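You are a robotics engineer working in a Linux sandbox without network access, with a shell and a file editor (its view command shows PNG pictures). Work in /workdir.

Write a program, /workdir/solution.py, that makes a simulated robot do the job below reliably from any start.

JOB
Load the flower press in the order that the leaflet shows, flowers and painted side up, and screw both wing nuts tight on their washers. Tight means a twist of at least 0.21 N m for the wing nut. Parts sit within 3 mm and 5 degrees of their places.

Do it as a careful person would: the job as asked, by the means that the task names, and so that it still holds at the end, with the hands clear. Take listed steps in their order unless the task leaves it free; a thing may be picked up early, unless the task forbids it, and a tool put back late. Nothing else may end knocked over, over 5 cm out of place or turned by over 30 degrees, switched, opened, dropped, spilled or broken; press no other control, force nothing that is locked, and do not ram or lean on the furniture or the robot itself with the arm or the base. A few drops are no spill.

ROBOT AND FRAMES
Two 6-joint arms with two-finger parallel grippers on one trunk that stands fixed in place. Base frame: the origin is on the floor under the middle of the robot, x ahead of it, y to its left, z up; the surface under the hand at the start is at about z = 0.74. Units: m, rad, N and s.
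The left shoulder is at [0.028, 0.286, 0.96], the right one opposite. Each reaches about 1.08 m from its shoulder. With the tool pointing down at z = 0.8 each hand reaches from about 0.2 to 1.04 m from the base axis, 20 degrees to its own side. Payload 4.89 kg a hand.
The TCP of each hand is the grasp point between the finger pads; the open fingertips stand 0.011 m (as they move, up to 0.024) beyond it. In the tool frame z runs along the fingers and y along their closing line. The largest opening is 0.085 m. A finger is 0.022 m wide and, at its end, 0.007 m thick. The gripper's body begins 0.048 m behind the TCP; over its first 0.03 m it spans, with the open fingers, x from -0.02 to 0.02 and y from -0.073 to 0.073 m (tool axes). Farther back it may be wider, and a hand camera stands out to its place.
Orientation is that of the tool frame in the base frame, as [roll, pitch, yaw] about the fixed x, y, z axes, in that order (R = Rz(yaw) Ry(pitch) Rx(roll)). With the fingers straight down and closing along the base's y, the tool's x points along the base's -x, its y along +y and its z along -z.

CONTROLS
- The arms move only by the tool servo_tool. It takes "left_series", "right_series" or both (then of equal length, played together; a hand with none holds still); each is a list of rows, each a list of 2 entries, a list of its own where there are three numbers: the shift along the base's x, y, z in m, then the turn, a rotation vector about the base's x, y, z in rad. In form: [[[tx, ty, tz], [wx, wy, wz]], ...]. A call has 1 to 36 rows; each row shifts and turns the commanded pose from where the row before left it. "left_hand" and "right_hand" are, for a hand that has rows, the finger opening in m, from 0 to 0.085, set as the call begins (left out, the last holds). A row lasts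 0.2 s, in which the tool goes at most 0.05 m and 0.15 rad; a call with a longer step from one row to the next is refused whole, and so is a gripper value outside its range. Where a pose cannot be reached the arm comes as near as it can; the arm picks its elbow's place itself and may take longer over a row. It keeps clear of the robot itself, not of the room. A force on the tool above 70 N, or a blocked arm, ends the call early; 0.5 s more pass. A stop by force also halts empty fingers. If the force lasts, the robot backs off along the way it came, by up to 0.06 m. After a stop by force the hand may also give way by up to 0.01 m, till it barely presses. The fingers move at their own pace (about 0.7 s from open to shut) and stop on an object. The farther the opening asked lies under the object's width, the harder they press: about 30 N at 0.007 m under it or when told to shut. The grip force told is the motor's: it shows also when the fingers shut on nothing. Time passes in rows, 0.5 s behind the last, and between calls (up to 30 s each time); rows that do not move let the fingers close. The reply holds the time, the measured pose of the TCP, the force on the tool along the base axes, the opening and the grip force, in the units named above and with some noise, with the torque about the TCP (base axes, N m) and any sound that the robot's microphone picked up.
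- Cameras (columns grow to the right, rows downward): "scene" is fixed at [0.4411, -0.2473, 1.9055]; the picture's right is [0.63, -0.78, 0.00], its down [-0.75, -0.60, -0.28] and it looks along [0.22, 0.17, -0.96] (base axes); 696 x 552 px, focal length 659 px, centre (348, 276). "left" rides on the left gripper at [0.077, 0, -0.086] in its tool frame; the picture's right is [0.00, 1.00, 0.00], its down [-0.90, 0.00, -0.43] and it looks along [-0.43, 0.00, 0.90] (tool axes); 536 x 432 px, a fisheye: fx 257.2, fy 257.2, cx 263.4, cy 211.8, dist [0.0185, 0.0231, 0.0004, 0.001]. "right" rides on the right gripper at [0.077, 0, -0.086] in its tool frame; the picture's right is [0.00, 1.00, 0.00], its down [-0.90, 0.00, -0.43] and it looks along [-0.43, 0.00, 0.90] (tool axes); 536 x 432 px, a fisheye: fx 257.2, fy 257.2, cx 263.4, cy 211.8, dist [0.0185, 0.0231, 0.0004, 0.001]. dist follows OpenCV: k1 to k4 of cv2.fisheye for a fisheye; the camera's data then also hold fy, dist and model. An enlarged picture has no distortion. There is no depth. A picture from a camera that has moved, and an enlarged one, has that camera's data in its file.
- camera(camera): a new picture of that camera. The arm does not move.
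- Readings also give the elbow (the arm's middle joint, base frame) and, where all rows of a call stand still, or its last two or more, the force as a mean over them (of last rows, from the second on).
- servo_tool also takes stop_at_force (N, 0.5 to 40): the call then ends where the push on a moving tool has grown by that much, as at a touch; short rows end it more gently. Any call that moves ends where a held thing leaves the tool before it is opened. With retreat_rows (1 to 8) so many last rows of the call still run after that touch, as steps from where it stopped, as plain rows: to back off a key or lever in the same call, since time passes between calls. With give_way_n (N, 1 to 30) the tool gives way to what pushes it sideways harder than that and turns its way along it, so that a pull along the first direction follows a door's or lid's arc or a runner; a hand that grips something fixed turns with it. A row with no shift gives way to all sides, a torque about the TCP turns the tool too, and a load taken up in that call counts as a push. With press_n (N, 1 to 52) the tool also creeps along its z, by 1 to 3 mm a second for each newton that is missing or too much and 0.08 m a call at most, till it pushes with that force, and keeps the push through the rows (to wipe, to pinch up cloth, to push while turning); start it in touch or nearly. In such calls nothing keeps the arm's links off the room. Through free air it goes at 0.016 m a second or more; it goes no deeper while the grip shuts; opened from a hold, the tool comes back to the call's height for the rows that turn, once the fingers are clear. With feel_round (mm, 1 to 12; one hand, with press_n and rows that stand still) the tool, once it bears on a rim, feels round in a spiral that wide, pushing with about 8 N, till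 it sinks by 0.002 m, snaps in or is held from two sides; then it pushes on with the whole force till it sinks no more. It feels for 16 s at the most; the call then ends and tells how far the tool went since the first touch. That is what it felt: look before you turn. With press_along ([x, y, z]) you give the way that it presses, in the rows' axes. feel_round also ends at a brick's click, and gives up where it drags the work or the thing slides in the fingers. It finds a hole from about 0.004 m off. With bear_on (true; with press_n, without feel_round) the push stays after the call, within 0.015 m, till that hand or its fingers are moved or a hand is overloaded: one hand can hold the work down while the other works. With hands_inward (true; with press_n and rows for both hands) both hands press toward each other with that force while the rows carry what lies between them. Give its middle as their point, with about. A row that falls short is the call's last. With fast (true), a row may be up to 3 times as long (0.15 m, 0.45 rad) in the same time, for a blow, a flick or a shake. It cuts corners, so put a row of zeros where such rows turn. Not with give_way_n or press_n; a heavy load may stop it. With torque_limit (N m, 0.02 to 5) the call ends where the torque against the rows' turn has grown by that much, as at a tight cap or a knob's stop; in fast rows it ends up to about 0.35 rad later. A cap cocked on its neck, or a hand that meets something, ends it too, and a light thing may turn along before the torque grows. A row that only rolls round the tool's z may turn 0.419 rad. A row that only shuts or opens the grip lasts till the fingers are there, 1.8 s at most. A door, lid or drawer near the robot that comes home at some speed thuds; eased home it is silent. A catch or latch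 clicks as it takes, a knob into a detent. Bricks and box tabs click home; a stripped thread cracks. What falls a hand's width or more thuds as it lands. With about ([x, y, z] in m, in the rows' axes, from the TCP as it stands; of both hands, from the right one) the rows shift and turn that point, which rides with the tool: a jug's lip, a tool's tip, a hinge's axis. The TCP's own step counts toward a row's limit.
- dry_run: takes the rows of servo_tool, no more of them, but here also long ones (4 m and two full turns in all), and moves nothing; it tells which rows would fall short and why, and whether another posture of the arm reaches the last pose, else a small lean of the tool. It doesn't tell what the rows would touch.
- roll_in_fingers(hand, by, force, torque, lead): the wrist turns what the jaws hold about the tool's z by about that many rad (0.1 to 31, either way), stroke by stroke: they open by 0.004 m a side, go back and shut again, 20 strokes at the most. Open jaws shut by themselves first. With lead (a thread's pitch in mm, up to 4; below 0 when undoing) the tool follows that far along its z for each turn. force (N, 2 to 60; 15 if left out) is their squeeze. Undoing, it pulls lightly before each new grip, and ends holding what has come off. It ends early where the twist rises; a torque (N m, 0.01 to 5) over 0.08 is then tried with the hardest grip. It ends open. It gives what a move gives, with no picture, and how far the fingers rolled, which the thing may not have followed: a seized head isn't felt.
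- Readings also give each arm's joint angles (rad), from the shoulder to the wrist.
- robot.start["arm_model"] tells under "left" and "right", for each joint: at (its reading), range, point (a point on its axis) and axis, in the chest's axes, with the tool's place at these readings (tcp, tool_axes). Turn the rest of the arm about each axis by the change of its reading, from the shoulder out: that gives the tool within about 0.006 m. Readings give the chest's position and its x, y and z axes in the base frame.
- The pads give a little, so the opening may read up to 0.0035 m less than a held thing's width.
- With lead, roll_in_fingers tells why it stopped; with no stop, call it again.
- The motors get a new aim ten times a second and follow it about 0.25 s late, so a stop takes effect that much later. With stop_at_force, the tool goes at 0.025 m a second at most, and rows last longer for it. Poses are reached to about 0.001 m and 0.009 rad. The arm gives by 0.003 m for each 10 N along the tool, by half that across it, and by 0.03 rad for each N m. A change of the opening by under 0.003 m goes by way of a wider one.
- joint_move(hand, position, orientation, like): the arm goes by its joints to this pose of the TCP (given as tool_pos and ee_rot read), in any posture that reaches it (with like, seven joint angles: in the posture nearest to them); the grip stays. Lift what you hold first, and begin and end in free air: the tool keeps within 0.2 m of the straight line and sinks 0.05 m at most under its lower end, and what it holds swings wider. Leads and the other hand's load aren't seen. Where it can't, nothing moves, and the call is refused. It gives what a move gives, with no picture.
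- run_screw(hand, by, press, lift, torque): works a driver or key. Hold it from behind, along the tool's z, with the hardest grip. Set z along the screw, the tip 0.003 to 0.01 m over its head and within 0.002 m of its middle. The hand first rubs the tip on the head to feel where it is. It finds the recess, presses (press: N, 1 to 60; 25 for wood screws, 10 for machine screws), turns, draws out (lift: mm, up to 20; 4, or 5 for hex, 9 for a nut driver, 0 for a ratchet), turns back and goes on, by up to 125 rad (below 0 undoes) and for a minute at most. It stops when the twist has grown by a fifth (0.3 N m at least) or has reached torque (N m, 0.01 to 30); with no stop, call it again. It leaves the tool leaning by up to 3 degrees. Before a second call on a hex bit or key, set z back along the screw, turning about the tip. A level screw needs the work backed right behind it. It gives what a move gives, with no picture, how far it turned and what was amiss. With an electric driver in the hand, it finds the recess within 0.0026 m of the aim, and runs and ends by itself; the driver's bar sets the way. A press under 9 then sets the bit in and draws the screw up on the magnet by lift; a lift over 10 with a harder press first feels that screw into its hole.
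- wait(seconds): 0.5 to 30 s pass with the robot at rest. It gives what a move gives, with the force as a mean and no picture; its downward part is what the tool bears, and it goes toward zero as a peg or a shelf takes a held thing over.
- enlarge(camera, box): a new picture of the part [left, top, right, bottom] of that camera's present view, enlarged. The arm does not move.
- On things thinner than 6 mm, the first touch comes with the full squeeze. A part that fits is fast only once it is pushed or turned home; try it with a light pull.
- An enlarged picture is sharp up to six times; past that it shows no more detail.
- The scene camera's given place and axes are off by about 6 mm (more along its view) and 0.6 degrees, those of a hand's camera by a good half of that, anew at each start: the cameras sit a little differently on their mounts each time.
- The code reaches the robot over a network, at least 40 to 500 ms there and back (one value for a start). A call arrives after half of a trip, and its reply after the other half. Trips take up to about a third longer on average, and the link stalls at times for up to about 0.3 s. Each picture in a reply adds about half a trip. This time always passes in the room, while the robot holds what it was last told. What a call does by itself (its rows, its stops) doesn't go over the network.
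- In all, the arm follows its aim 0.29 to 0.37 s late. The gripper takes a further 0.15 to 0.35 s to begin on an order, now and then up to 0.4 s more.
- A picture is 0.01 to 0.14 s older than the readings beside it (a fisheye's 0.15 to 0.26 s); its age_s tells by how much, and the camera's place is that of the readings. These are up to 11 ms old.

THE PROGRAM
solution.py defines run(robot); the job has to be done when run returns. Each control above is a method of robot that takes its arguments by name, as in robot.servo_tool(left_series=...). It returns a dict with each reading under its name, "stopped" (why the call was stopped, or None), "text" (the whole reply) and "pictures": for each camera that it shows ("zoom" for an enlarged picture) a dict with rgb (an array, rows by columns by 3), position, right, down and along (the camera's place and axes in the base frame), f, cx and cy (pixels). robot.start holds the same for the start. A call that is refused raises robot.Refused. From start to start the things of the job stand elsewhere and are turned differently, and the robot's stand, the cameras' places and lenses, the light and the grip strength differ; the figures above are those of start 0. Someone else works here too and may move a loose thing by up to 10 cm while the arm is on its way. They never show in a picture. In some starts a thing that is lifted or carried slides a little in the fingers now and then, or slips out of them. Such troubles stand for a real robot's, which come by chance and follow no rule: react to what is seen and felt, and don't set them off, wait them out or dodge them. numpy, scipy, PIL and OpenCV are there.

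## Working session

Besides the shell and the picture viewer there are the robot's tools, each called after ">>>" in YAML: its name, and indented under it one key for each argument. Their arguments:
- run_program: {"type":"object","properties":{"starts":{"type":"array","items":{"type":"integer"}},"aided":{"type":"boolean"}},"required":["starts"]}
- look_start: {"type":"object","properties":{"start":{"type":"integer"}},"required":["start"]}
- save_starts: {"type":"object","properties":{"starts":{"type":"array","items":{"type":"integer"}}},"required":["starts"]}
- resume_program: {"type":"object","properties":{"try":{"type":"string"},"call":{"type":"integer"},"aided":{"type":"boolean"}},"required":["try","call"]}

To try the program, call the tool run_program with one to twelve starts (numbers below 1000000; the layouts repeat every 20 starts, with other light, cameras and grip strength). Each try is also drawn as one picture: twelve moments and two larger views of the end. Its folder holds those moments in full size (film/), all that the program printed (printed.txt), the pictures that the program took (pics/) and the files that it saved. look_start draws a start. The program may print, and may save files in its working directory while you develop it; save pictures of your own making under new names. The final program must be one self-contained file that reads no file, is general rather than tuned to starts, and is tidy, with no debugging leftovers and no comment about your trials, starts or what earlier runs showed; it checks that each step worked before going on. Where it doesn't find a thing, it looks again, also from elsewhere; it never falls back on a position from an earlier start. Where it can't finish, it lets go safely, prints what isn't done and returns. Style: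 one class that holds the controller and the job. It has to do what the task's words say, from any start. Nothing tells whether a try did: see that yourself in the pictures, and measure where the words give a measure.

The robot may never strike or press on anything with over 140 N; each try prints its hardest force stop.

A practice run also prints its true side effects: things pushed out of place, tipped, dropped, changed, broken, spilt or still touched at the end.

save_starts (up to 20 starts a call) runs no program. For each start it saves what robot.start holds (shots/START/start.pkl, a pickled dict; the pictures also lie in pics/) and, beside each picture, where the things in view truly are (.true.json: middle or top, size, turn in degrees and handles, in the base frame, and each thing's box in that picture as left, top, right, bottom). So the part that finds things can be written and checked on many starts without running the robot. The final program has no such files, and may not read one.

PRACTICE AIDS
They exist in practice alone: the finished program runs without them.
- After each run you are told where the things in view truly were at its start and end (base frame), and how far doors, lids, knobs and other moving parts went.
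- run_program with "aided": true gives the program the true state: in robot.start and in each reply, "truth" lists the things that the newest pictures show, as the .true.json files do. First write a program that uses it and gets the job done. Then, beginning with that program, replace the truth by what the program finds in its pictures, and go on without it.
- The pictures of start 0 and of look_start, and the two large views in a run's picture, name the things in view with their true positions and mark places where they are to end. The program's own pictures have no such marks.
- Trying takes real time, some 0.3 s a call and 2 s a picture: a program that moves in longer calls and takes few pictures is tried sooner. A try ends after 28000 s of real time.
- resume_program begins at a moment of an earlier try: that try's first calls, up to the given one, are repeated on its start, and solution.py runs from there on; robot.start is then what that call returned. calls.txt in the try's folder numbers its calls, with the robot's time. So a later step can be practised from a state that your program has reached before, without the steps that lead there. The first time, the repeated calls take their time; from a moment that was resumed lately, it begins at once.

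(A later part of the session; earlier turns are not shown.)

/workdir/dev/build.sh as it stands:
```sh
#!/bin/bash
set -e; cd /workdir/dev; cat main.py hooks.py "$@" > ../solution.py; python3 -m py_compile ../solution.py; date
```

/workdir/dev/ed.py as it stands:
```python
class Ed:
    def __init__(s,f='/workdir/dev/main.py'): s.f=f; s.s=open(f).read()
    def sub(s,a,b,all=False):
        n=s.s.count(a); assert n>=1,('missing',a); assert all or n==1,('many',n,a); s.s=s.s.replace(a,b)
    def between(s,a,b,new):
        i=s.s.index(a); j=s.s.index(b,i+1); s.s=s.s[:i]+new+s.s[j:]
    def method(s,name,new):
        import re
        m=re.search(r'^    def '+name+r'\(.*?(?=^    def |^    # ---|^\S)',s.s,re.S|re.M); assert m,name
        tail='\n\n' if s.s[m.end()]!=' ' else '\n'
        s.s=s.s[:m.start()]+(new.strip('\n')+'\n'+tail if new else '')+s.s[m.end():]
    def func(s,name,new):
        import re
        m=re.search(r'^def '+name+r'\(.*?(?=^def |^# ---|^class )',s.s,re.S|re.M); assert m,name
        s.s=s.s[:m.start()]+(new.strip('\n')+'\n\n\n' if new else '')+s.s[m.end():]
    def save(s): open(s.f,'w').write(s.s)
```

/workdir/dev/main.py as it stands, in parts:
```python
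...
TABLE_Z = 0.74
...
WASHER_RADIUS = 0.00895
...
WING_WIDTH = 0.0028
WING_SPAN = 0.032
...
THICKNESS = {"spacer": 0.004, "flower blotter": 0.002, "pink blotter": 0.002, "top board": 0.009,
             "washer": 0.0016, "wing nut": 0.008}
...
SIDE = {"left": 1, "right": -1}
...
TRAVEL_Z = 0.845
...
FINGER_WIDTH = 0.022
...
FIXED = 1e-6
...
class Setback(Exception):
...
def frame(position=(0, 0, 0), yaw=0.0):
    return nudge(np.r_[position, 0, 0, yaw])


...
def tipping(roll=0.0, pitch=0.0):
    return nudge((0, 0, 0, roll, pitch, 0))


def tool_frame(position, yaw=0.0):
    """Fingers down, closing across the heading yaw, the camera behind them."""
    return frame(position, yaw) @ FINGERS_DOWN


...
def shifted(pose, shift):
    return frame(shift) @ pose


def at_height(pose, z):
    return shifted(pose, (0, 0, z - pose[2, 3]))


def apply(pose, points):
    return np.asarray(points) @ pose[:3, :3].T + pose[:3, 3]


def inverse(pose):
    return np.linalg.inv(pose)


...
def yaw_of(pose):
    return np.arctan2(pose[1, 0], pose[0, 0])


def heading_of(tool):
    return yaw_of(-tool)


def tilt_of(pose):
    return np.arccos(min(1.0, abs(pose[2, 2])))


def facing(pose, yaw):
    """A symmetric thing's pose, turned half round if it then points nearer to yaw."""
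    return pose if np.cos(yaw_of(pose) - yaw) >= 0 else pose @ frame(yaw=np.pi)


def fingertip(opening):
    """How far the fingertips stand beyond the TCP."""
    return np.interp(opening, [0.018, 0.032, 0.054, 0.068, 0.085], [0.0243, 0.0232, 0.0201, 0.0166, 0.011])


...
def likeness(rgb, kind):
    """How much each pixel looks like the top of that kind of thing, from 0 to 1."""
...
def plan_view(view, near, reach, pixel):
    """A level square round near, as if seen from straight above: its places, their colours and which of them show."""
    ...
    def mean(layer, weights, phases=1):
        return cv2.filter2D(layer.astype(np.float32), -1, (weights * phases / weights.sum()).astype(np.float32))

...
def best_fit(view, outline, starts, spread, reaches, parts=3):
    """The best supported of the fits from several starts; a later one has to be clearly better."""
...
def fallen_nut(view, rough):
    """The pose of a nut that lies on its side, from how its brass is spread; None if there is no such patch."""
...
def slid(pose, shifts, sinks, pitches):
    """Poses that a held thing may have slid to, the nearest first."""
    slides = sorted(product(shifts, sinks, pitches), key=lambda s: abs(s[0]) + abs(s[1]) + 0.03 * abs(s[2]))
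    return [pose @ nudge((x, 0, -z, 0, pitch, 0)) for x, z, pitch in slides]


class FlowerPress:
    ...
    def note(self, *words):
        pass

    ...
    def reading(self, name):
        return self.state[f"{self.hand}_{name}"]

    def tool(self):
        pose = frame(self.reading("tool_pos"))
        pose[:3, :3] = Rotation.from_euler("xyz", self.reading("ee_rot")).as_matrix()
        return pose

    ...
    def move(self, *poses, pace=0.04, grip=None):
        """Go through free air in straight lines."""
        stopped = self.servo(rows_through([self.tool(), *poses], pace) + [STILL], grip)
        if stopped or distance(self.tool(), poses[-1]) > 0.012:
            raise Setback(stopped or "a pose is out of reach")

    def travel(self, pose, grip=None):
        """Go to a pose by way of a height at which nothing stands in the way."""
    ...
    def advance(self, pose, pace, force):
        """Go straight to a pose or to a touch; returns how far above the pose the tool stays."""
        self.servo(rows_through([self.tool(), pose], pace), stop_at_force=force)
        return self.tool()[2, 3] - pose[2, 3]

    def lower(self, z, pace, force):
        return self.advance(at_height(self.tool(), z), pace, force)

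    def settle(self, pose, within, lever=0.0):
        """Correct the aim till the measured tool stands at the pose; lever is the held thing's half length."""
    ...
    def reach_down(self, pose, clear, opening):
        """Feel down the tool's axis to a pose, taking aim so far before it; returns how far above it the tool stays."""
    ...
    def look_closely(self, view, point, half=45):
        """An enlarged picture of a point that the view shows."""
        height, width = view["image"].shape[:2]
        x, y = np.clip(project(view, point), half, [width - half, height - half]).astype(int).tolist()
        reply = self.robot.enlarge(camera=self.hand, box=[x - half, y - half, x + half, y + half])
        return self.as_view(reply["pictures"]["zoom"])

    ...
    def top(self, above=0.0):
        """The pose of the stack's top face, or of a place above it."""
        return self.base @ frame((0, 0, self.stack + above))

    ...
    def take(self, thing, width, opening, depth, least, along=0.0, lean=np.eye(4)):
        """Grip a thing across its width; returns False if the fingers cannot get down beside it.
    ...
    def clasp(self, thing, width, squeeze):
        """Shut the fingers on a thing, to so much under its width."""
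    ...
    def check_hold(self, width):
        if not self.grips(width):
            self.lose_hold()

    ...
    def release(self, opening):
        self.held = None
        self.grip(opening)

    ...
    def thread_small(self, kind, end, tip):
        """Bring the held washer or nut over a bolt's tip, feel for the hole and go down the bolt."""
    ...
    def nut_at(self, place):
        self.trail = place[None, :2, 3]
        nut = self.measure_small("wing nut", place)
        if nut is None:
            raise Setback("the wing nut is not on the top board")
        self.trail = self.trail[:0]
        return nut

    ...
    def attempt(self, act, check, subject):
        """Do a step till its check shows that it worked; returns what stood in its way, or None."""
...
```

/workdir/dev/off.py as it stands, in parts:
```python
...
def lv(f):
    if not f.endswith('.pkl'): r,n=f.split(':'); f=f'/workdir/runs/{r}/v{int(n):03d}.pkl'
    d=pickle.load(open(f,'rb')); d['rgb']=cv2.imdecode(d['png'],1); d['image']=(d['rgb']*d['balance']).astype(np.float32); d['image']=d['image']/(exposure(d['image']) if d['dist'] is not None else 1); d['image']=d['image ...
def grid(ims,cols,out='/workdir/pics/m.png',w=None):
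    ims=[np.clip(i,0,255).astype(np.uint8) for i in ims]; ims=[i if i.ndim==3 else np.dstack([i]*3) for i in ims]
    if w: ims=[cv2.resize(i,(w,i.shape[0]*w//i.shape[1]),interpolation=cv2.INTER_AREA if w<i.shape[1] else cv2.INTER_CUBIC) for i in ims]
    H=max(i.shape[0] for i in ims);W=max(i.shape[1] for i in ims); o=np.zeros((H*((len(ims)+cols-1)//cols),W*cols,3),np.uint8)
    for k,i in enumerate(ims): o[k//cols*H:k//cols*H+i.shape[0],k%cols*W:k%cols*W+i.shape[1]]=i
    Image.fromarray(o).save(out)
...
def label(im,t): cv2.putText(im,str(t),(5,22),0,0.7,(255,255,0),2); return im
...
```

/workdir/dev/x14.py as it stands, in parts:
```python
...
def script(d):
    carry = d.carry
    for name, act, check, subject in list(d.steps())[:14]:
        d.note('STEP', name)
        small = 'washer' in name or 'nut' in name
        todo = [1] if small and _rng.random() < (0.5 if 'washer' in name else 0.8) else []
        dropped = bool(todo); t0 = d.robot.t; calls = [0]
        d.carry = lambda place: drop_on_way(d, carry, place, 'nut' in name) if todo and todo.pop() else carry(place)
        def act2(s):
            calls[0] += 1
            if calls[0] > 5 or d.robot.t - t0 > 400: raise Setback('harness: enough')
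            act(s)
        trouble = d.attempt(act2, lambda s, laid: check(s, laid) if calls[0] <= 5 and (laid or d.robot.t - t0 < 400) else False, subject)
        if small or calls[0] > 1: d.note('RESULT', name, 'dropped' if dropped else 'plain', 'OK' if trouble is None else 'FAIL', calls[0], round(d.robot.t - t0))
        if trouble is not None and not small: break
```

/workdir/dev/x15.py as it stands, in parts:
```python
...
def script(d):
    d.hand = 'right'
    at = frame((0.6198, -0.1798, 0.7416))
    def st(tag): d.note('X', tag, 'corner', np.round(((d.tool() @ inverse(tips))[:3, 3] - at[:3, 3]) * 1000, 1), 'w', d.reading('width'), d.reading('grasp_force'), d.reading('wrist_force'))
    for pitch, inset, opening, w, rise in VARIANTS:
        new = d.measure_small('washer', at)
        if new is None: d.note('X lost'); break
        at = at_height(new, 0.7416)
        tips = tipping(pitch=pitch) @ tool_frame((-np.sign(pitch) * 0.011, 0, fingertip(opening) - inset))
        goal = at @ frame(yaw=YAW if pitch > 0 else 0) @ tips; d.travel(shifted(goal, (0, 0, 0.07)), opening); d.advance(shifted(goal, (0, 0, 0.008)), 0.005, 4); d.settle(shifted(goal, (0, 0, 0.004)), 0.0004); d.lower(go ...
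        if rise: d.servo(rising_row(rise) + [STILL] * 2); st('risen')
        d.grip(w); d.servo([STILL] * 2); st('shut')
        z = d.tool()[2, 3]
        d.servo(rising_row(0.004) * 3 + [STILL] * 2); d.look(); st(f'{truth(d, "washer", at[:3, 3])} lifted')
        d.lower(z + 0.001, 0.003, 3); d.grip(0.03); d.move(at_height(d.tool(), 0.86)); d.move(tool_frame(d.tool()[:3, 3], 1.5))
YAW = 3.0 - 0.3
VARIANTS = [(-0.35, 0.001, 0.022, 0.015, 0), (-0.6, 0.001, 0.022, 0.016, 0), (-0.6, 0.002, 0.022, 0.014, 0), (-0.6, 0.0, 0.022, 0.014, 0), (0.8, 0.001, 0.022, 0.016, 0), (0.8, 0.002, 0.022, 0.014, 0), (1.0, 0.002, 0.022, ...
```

```bash
cd /workdir; d=$(ls -d runs/032*); echo $d; grep "\] X\|Error" $d/log.txt | sed 's/.*\] X //' | cut -c1-170
```

```text
runs/032_start121
p0 in0 o0.022 w0.0168 r0 touch corner [ 0.5 -0.4 -1.8] w 0.0218 0.1 [0.3, 0.7, 0.0]
shut corner [ 0.4 -0.5 -0.6] w 0.0173 0.1 [-0.2, 0.6, 2.4]
[([0.62, -0.18, 0.741], -89.0, 0)] lifted corner [ 0.3 -0.5 10.3] w 0.0173 0.1 [0.1, -0.2, -0.8]
p0 in0 o0.022 w0.0168 r0.0013 touch corner [ 1.   0.5 -1.7] w 0.0217 0.1 [0.4, 0.5, 0.9]
risen corner [ 1.   0.7 -0.6] w 0.0217 0.1 [0.1, -0.2, -0.7]
shut corner [ 1.   0.7 -0.6] w 0.0164 0.4 [0.1, -0.2, -0.2]
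[([0.62, -0.181, 0.741], -89.0, 0)] lifted corner [ 0.9  0.6 12. ] w 0.0164 0.0 [-0.1, -0.3, -0.5]
p0 in0 o0.022 w0.014 r0.001 touch corner [-0.1 -0.3 -1.6] w 0.0224 0.0 [-0.8, 0.3, -0.1]
risen corner [-0.2 -0.3 -0.5] w 0.0224 0.0 [-0.1, 0.5, -0.8]
shut corner [-0.1 -0.2  0.1] w 0.0143 0.6 [-0.4, -0.5, 1.1]
[([0.62, -0.181, 0.741], -89.0, 0)] lifted corner [ 0.8 -0.3 11.3] w 0.0143 0.1 [0.5, -0.2, 1.0]
p-0.1 in0.004 o0.022 w0.016 r0 touch corner [ 0.3 -0.  -1. ] w 0.0217 0.0 [0.7, 0.7, 0.8]
shut corner [-0.2 -0.3 -0.4] w 0.0163 1.8 [0.3, -0.7, 3.4]
[([0.62, -0.182, 0.741], -89.0, 0)] lifted corner [-0.1  1.3 11.4] w 0.0161 0.0 [-0.1, 0.7, 0.9]
p-0.2 in0.002 o0.022 w0.016 r0 touch corner [-1.3 -0.5 -1.2] w 0.0225 0.0 [1.3, -0.2, 0.2]
shut corner [-0.7 -0.4 -0.9] w 0.0162 0.2 [0.1, 0.7, 1.1]
[([0.621, -0.182, 0.741], -89.0, 0)] lifted corner [-0.9 -0.1 11.2] w 0.0162 0.2 [0.4, 0.2, 0.9]
p-0.35 in0.0 o0.022 w0.016 r0 touch corner [-2.3 -0.4 -1.7] w 0.0227 0.1 [0.3, -0.1, -1.0]
shut corner [-2.3 -0.5 -1.4] w 0.0165 0.0 [-0.2, 1.0, 0.1]
[([0.621, -0.184, 0.741], -90.0, 0)] lifted corner [-1.5 -1.   9.9] w 0.0165 0.0 [0.3, 0.1, 0.9]
p-0.35 in-0.001 o0.022 w0.014 r0 touch corner [-0.8  0.1 -1.6] w 0.022 0.0 [-0.1, 0.6, 0.9]
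shut corner [-0.9 -0.2 -0.4] w 0.0138 0.1 [-1.2, 0.5, 4.2]
[([0.622, -0.184, 0.741], -90.0, 0)] lifted corner [-1.3 -0.1  9.8] w 0.0138 0.1 [-0.5, 0.4, -0.2]
p-0.6 in0.0 o0.022 w0.016 r0 touch corner [-2.5  0.5 -1.5] w 0.022 0.0 [0.1, -0.3, 0.7]
shut corner [-2.7  0.2 -1.4] w 0.0163 0.0 [0.5, -0.2, 2.3]
[([0.624, -0.184, 0.741], -91.0, 0)] lifted corner [-2.9  0.2  9.8] w 0.0163 0.1 [0.5, -0.5, -0.1]
p-0.6 in0.001 o0.022 w0.014 r0 touch corner [-3.5 -1.  -0.8] w 0.0224 0.0 [0.1, 0.9, 0.4]
shut corner [-3.6 -1.  -0.7] w 0.0146 0.6 [-0.8, -0.4, 0.7]
[([0.624, -0.186, 0.741], -90.0, 0)] lifted corner [-3.6 -0.8 11.8] w 0.0146 0.0 [0.8, -0.7, -0.1]
p-0.8 in0.0 o0.022 w0.016 r0 touch corner [-3.9 -0.1 -1.5] w 0.0223 0.2 [0.5, 0.6, 1.2]
shut corner [-4.7 -0.8 -1.5] w 0.0165 0.2 [-0.4, -0.2, 1.4]
[([0.624, -0.186, 0.741], -90.0, 0)] lifted corner [-4.2  0.1 11.2] w 0.0161 0.1 [-0.1, 0.6, -0.6]
p0.5 in0.0 o0.022 w0.016 r0 touch corner [ 1.2 -0.3 -1.4] w 0.0216 0.1 [0.2, 0.2, 0.6]
shut corner [ 1.3 -0.5 -1. ] w 0.0164 0.1 [-0.1, -0.3, 0.3]
[([0.624, -0.187, 0.741], -89.0, 0)] lifted corner [ 1.  -0.4 10.6] w 0.0164 0.0 [-0.4, -0.8, -0.6]
p0 in0 o0.022 w0.012 r-0.003 touch corner [ 0.8 -0.  -1.4] w 0.0215 0.0 [-0.7, 0.5, 0.0]
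risen corner [ 0.6  0.4 -1.5] w 0.0222 0.0 [0.5, 0.0, 6.1]
shut corner [1.1 1.4 0. ] w 0.0119 0.3 [-1.6, 0.8, 10.7]
[([0.624, -0.186, 0.741], -89.0, 0)] lifted corner [0.6 0.8 7.5] w 0.0119 0.1 [-0.2, 0.8, -0.4]
```

```bash
cd /workdir/dev
python3 - <<'EOF'
s=open('x15.py').read()
s=s.replace("d.reach_down(at @ frame((0, 0, -0.005)) @ tips, 0.012, opening); st","goal = at @ frame(yaw=YAW if pitch > 0 else 0) @ tips; d.travel(shifted(goal, (0, 0, 0.07)), opening); d.advance(shifted(goal, (0, 0, 0.008)), 0.005, 4); d.settle(shifted(goal, (0, 0, 0.004)), 0.0004); d.lower(goal[2, 3] - 0.005, 0.002, 2.5); st")
s=s.replace("tips = tipping(pitch=pitch) @ tool_frame((-np.sign(pitch) * (0.011 - inset), 0, fingertip(opening)))","tips = tipping(pitch=pitch) @ tool_frame((-np.sign(pitch) * 0.011, 0, fingertip(opening) - inset))")
s=s[:s.index('VARIANTS = ')]+"YAW = 3.0 - 0.3\nVARIANTS = [(-0.35, 0.001, 0.022, 0.015, 0), (-0.6, 0.001, 0.022, 0.016, 0), (-0.6, 0.002, 0.022, 0.014, 0), (-0.6, 0.0, 0.022, 0.014, 0), (0.8, 0.001, 0.022, 0.016, 0), (0.8, 0.002, 0.022, 0.014, 0), (1.0, 0.002, 0.022, 0.016, 0), (1.0, 0.001, 0.022, 0.014, 0), (1.2, 0.002, 0.022, 0.015, 0)]\n"
s=s.replace("d.move(at_height(d.tool(), 0.86))","d.move(at_height(d.tool(), 0.86)); d.move(tool_frame(d.tool()[:3, 3], 1.5))")
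open('x15.py','w').write(s)
EOF
./build.sh x15.py
```

```text
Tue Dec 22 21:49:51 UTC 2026
```

>>> resume_program:
  try: "030_start121"
  call: 243
  aided: true

```text
start 121: the program ran to its end; ended at 683 s after 138 calls; force stops 0; side effects: none; picture: runs/033_start121/film.png
truly, at the start (base frame, m): flower press base middle [0.622, -0.094, 0.77], turned 161.0 degrees; corrugated spacer middle [0.655, 0.136, 0.764], turned 20.0 degrees; flower blotter middle [0.628, 0.209, 0.763], turned 20.0 degrees; pink blotter middle [0.661, -0.268, 0.763], turned -15.0 degrees; corrugated spacer middle [0.641, -0.344, 0.764], turned -15.0 degrees; flower blotter middle [0.601, -0.494, 0.763], turned -15.0 degrees; pink blotter middle [0.575, 0.356, 0.763], turned 20.0 degrees; corrugated spacer middle [0.602, 0.283, 0.764], turned 20.0 degrees; press top board middle [0.621, -0.419, 0.766], turned -15.0 degrees; washer middle [0.539, 0.112, 0.762], turned -70.0 degrees; washer middle [0.543, -0.254, 0.762], turned -105.0 degrees; wing nut middle [0.484, 0.238, 0.757], turned 89.0 degrees; wing nut middle [0.481, -0.444, 0.757], turned 147.0 degrees; spacer tray middle [0.61, -0.376, 0.753], turned -105.0 degrees; blotter tray middle [0.594, 0.239, 0.753], turned -70.0 degrees; flower press leaflet middle [0.909, -0.164, 0.873], turned -84.0 degrees
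truly, at the end (base frame, m): flower press base middle [0.622, -0.093, 0.77], turned 162.0 degrees; corrugated spacer middle [0.623, -0.093, 0.767], turned -18.0 degrees; flower blotter middle [0.622, -0.093, 0.762], turned -18.0 degrees; pink blotter middle [0.622, -0.094, 0.771], turned -18.0 degrees; corrugated spacer middle [0.622, -0.093, 0.774], turned -18.0 degrees; flower blotter middle [0.623, -0.093, 0.77], turned -18.0 degrees; pink blotter middle [0.622, -0.094, 0.764], turned -18.0 degrees; corrugated spacer middle [0.623, -0.093, 0.759], turned -18.0 degrees; press top board middle [0.622, -0.092, 0.781], turned -18.0 degrees; washer middle [0.539, 0.112, 0.762], turned -70.0 degrees; washer middle [0.619, -0.19, 0.741], turned -86.0 degrees; wing nut middle [0.484, 0.238, 0.757], turned 89.0 degrees; wing nut middle [0.481, -0.45, 0.757], turned 147.0 degrees; spacer tray middle [0.609, -0.381, 0.753], turned -104.0 degrees; flower press leaflet middle [0.909, -0.164, 0.873], turned -84.0 degrees; blotter tray middle [0.594, 0.239, 0.753], turned -70.0 degrees
EXC                         ~~~~~~~~^^^^^^^^^^^^^^^^^^^^^^^^^^^^^^^^^^^^^^
  File "solution.py", line 633, in settle
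    raise Setback(self.state["stopped"])
<run_path>.Setback: stopped in row 3 (right hand): the arm was blocked (forearm on something outside); the commanded pose is now the measured one
```

```bash
cd /workdir; d=$(ls -d runs/033*); echo $d; grep "\] X\|Error\|Setback" $d/log.txt | sed 's/.*\] X //' | cut -c1-170
```

```text
runs/033_start121
p-0.35 in0.001 o0.022 w0.015 r0 touch corner [-0.3 -0.3 -0.6] w 0.0221 0.1 [-0.2, 0.7, 0.6]
shut corner [ 0.5 -0.9  0.4] w 0.0154 0.4 [1.0, 0.2, 2.5]
[([0.619, -0.181, 0.741], -89.0, 0)] lifted corner [ 0.9 -0.2 10.2] w 0.0151 0.0 [-0.5, -1.1, -0.4]
p-0.6 in0.001 o0.022 w0.016 r0 touch corner [ 0.4 -0.1 -0.7] w 0.0217 0.0 [-0.2, -0.2, 0.6]
shut corner [-0.5 -0.2 -0.6] w 0.0171 3.4 [-0.3, -0.2, 1.8]
[([0.62, -0.182, 0.741], -84.0, 0)] lifted corner [-0.1 -0.6 10.9] w 0.0153 0.1 [0.1, -0.5, -0.1]
p-0.6 in0.002 o0.022 w0.014 r0 touch corner [0.2 0.4 0.1] w 0.0226 0.0 [-0.3, -0.1, 0.5]
shut corner [0.8 0.2 1.6] w 0.0143 0.0 [-0.7, 1.2, 4.4]
[([0.62, -0.188, 0.741], -78.0, 0)] lifted corner [-0.2 -0.7 12.5] w 0.0143 0.0 [0.2, -0.1, -0.1]
p-0.6 in0.0 o0.022 w0.014 r0 touch corner [-0.1  0.2  4. ] w 0.0218 0.0 [0.3, 0.6, -0.7]
shut corner [-0.8 -0.5  3.9] w 0.014 0.1 [-0.2, -0.2, 0.2]
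[([0.62, -0.188, 0.741], -78.0, 0)] lifted corner [-1.6  0.2 16.4] w 0.014 0.0 [0.4, 0.3, -0.8]
p0.8 in0.001 o0.022 w0.016 r0 touch corner [ 0.5  0.2 -0.9] w 0.0215 0.0 [-0.5, 0.3, -0.5]
shut corner [-0.3  0.9 -0.7] w 0.0166 1.0 [0.1, 0.6, 0.3]
[([0.621, -0.189, 0.753], -85.0, 1)] lifted corner [ 0.2 -0.5 11.3] w 0.0166 1.1 [-0.7, 0.3, -0.8]
p0.8 in0.002 o0.022 w0.014 r0 touch corner [-0.3 -0.1  0. ] w 0.0226 0.2 [0.4, -0.1, 0.5]
shut corner [-1.2 -1.   0.1] w 0.017 10.3 [-0.1, 0.8, 0.5]
[([0.619, -0.19, 0.753], -85.0, 0)] lifted corner [-0.7 -1.  12.6] w 0.017 10.5 [-0.2, -0.5, 0.5]
p1.0 in0.002 o0.022 w0.016 r0 touch corner [-0.1 -0.1  1.9] w 0.0224 0.0 [0.7, -0.2, 1.3]
shut corner [-0.2  0.   2. ] w 0.0157 0.0 [-0.4, 0.5, 0.6]
[([0.619, -0.19, 0.741], -86.0, 0)] lifted corner [-0.2 -0.1 13.5] w 0.0157 0.0 [-0.8, -0.4, -0.5]
p1.0 in0.001 o0.022 w0.014 r0 touch corner [0.2 0.4 1. ] w 0.0224 0.4 [0.1, -1.1, 1.5]
shut corner [0.1 0.5 1. ] w 0.0143 0.0 [0.3, -0.5, -1.1]
[([0.619, -0.19, 0.741], -86.0, 0)] lifted corner [-0.2  0.1 12.7] w 0.0143 0.0 [0.1, -0.4, 0.0]
    raise Setback(self.state["stopped"])
<run_path>.Setback: stopped in row 3 (right hand): the arm was blocked (forearm on something outside); the commanded pose is now the measured one
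```

```bash
cd /workdir/dev
grep -n "small wing nut" ../runs/030_start130/log.txt | cut -c1-120 | head -8; cat > t38.py <<'EOF'
from off import *
import re
ims=[]
def show(r,n,rough):
    v=lv(f'{r}:{n}'); rough=frame(rough)
    places, rgb, _ = plan_view(v, rough[:3, 3], 0.026, 0.0005)
    m=(likeness(rgb, "wing nut") > 0.6).astype(np.uint8)
    count, patches, stats, _ = cv2.connectedComponentsWithStats(m)
    brass = places[patches == 1 + stats[1:, cv2.CC_STAT_AREA].argmax()]
    wings = np.linalg.svd(brass - brass.mean(0), full_matrices=False)[2][0]
    pose = frame(brass.mean(0), np.arctan2(wings[1], wings[0])); x, y, _ = apply(inverse(pose), brass).T
    print(r,n,round(np.ptp(x),4),len(brass),round(y[np.abs(x) < 0.006].mean(),4), fallen_nut(v,rough) is not None)
    ims.extend([label(np.clip(v['image'],0,255).astype(np.uint8),n),rgb,m*255])
show('031_start220',103,(0.782,-0.157,0.753)); show('031_start220',107,(0.782,-0.156,0.753)); show('031_start220',98,(0.757,-0.542,0.753))
grid(ims,3,w=400)
EOF
python3 t38.py
```

```text
289:[430 629s v138] small wing nut [ 0.4685 -0.0111  0.7481] 0.871 support 0.95
293:[436 634s v142] small wing nut [ 0.4685 -0.0111  0.7484] 0.871 support 0.92
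300:[450 658s v144] small wing nut [ 0.5754 -0.1193  0.798 ] -1.545 support 0.29
303:[455 663s v147] small wing nut [0.413  0.0366 0.7512] 1.033 support 0.25
307:[461 669s v151] small wing nut [0.4142 0.0382 0.752 ] 1.003 support 0.35
315:[475 703s v153] small wing nut [ 0.5713 -0.0691  0.7933] 0.803 support 0.95
328:[492 728s v157] small wing nut [ 0.5755 -0.1204  0.8009] 0.802 support 0.92
334:[501 743s v161] small wing nut [ 0.6089 -0.5531  0.7484] 1.41 support 0.92
031_start220 103 0.021 619 -0.0003 False
031_start220 107 0.021 614 -0.0003 False
031_start220 98 0.0295 1207 -0.0038 True
```

View /workdir/pics/m.png

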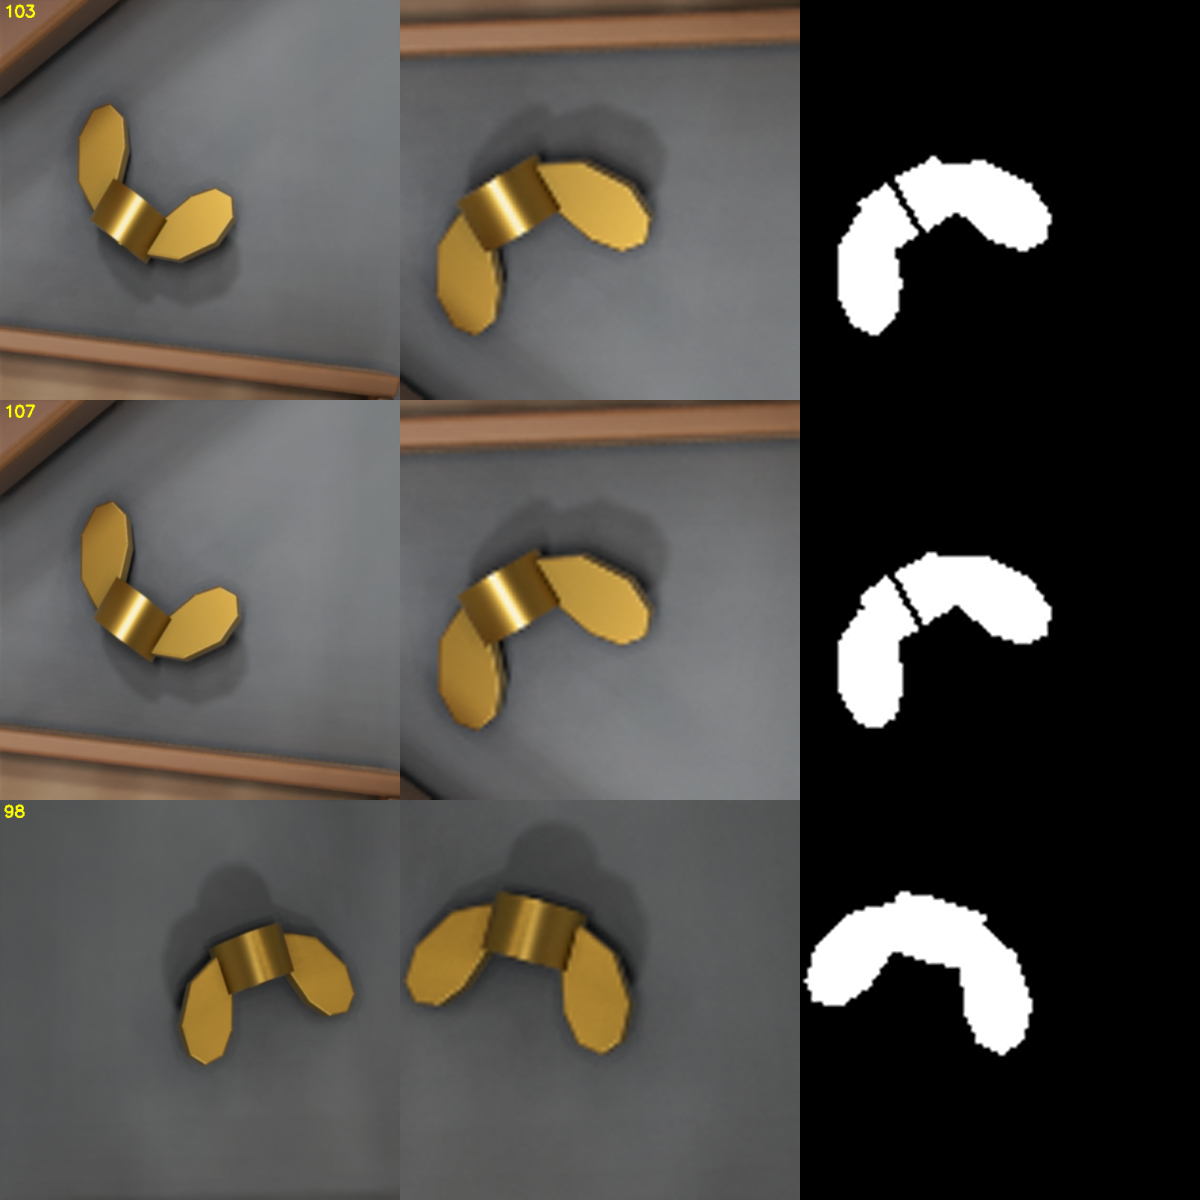

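```bash
cd /workdir/dev; cat > e17.py <<'EOF'
from ed import Ed
e = Ed()
e.sub('''    places, rgb, _ = plan_view(view, rough[:3, 3], 0.026, 0.0005)
    count, patches, stats, _ = cv2.connectedComponentsWithStats((likeness(rgb, "wing nut") > 0.6).astype(np.uint8))
''', '''    places, rgb, _ = plan_view(view, rough[:3, 3], 0.03, 0.0005)
    mask = cv2.morphologyEx((likeness(rgb, "wing nut") > 0.6).astype(np.uint8), cv2.MORPH_CLOSE, np.ones((5, 5)))
    count, patches, stats, _ = cv2.connectedComponentsWithStats(mask)
''')
e.sub('''def rows_through(poses, pace):''', '''def on_corners(pitch, opening):
    """The tool, tipped about its closing line, with the lower corners of its fingertips round the origin."""
    return tipping(pitch=pitch) @ tool_frame((-np.sign(pitch) * FINGER_WIDTH / 2, 0, fingertip(opening) - 0.0015))


def rows_through(poses, pace):''')
e.sub('''    def reach_down(self, pose, clear, opening):
        """Feel down the tool's axis to a pose, taking aim so far before it; returns how far above it the tool stays."""
        above = pose @ frame((0, 0, -clear))
''', '''    def reach_down(self, pose, clear, opening):
        """Feel down to a pose, taking aim at the shift clear from it; returns how far above it the tool stays."""
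        above = shifted(pose, clear)
''')
e.sub("short = self.reach_down(start, 0.01, 0.0)", "short = self.reach_down(start, (0, 0, 0.01), 0.0)")
e.between('''        tips, squeeze = tool_frame((0, 0, fingertip(opening))), 0.008''', '''    def clasp''', '''        up, squeeze = upright[:3, 2], 0.008
        goal = upright @ tool_frame((0, 0, low - depth + fingertip(opening)))
        depth -= self.reach_down(goal, up * (high - low + max(depth, 0.008) + 0.004), opening)
        self.note("take depth", round(depth, 4), "along", along, "lean", round(tilt_of(lean), 2))
        if depth < least:
            return False
        if depth < 0.0045 and width > WING_WIDTH:
            goal, squeeze = upright @ frame((0, 0, low - depth - 0.003)) @ on_corners(-0.45, opening), 0.005
            short = self.reach_down(goal, up * (high - low + 0.013), opening)
            self.note("tipped: short", round(short, 4))
        self.clasp(thing, width, squeeze)
        return True

''')
e.between('''            starts = slid(before, (0,), (0, 0.0015''', '''        self.note("held"''', '''            starts, play = slid(before, (0,), (0, 0.0015, 0.003, 0.0045, 0.006), (0,)), FIXED
            if tilt_of(self.held) > 0.6:
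                starts, play = slid(before, (0, -0.001, 0.001, -0.002, 0.002, -0.003, 0.003), (0,), (0,)), 0.002
            pose, support = best_fit(self.look_closely(view, before[:3, 3]), outline, starts,
                                     [play, 0.0003, 0.001, 0.005, FIXED, FIXED], (8, 5, 3), 2)
            x, _, z = (inverse(before) @ pose)[:3, 3]
            pose = before @ frame((x, 0, min(z, 0.0005)))
''')
e.sub('''        yaw = np.clip(heading_of(self.tool()), -1.5, 1.5)
''', '''        yaw = self.inward() if tilt_of(self.held) > 0.6 else np.clip(heading_of(self.tool()), -1.5, 1.5)
''')
e.sub('''    def fetch_small(self, kind, end):''', '''    def inward(self):
        """The heading at which a tipped hand over the press leans away from its side and, far out, toward the robot."""
        return -SIDE[self.hand] * np.interp(self.base[0, 3], [0.45, 0.7], [1.6, 2.3])

    def fetch_small(self, kind, end):''')
e.between('''    def lay_washer(self, end):''', '''        self.thread_small("washer"''', '''    def take_washer(self, washer):
        """Grip a washer. One that lies flat takes a steeply tipped hand, from another side at each attempt."""
        if not self.take(frame(washer[:3, 3]), 2 * WASHER_RADIUS, 0.026, 0.008, 0.0045):
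            washer = frame(washer[:3, 3], -SIDE[self.hand] * (0.9, 2.1, 1.5, 2.6)[self.attempts % 4])
            short = self.reach_down(shifted(washer, (0, 0, -0.005)) @ on_corners(0.85, 0.023), (0, 0, 0.011), 0.023)
            self.note("tipped: short", round(short, 4), round(yaw_of(washer), 2))
            self.clasp(washer, 2 * WASHER_RADIUS, 0.004)

    def lay_washer(self, end):
        washer, tip = self.fetch_small("washer", end)
        self.take_washer(washer)
''')
e.method("turn_up", '''
    def turn_up(self, nut, x, room):
        """Turn a fallen nut a good quarter turn toward its foot and set it down on the top board; returns its pose.

        It is gripped by the ends of its wings with the hand tipped one way, and let go with the hand tipped the other.
        Without room for that, it is only brought to the board.
        """
        ends = frame(np.r_[apply(nut, (0, 0, 0.007))[:2], TABLE_Z - 0.002], yaw_of(nut) + np.pi / 2)
        grasp, turn = ends @ on_corners(-0.55, 0.04), 1.65
        if not room or abs(yaw_of(ends)) > 2.5:
            grasp, turn = facing(ends, 0.0) @ on_corners(0.0, 0.04), 0.0
        ends[2, 3] += self.reach_down(grasp, (0, 0, TRAVEL_Z - grasp[2, 3]), 0.04)
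        self.note("fallen: corner", np.round(ends[:3, 3], 4), round(yaw_of(ends), 2), turn)
        self.clasp(ends, WING_SPAN, 0.006)
        place = frame(apply(self.top(), (x, 0, 0)), self.inward())
        goal = place @ tipping(pitch=turn) @ inverse(self.held)
        over = tool_frame(np.r_[place[:2, 3], 0.89], heading_of(goal))
        self.travel(over)
        self.move(at_height(goal, 0.89), shifted(goal, (0, 0, 0.035)))
        self.check_hold(WING_SPAN)
        short = self.lower(goal[2, 3] - 0.004, 0.003, 2.5)
        self.note("set down: short", round(short, 4), self.reading("width"))
        self.release(0.046)
        self.move(at_height(self.tool(), 0.89), over, pace=0.02)
        return self.nut_at(shifted(place, (0, 0, THICKNESS["wing nut"])))
''')
e.sub('''        for _ in range(5):
            if nut[2, 2] < 0:
                nut = self.turn_up(nut, end * 0.024)
''', '''        for moves in range(5):
            if nut[2, 2] < 0:
                nut = self.turn_up(nut, end * 0.024, moves > 0 or self.attempts % 3 < 2)
''')
e.sub("        for _ in range(10):\n            try:\n                if trouble", "        for self.attempts in range(12):\n            try:\n                if trouble")
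e.sub("        self.spoilt = []\n", "        self.attempts = 0\n        self.spoilt = []\n")
e.save()
EOF
python3 e17.py; sed -i 's/calls\[0\] > 5 or d.robot.t - t0 > 400/calls[0] > 6 or d.robot.t - t0 > 450/; s/calls\[0\] <= 5 and (laid or d.robot.t - t0 < 400)/calls[0] <= 6 and (laid or d.robot.t - t0 < 450)/' x14.py; ./build.sh x14.py; python3 t38.py
```

```text
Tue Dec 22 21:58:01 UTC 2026
031_start220 103 0.021 619 -0.0003 True
031_start220 107 0.021 614 -0.0003 True
031_start220 98 0.0295 1207 -0.0038 True
```

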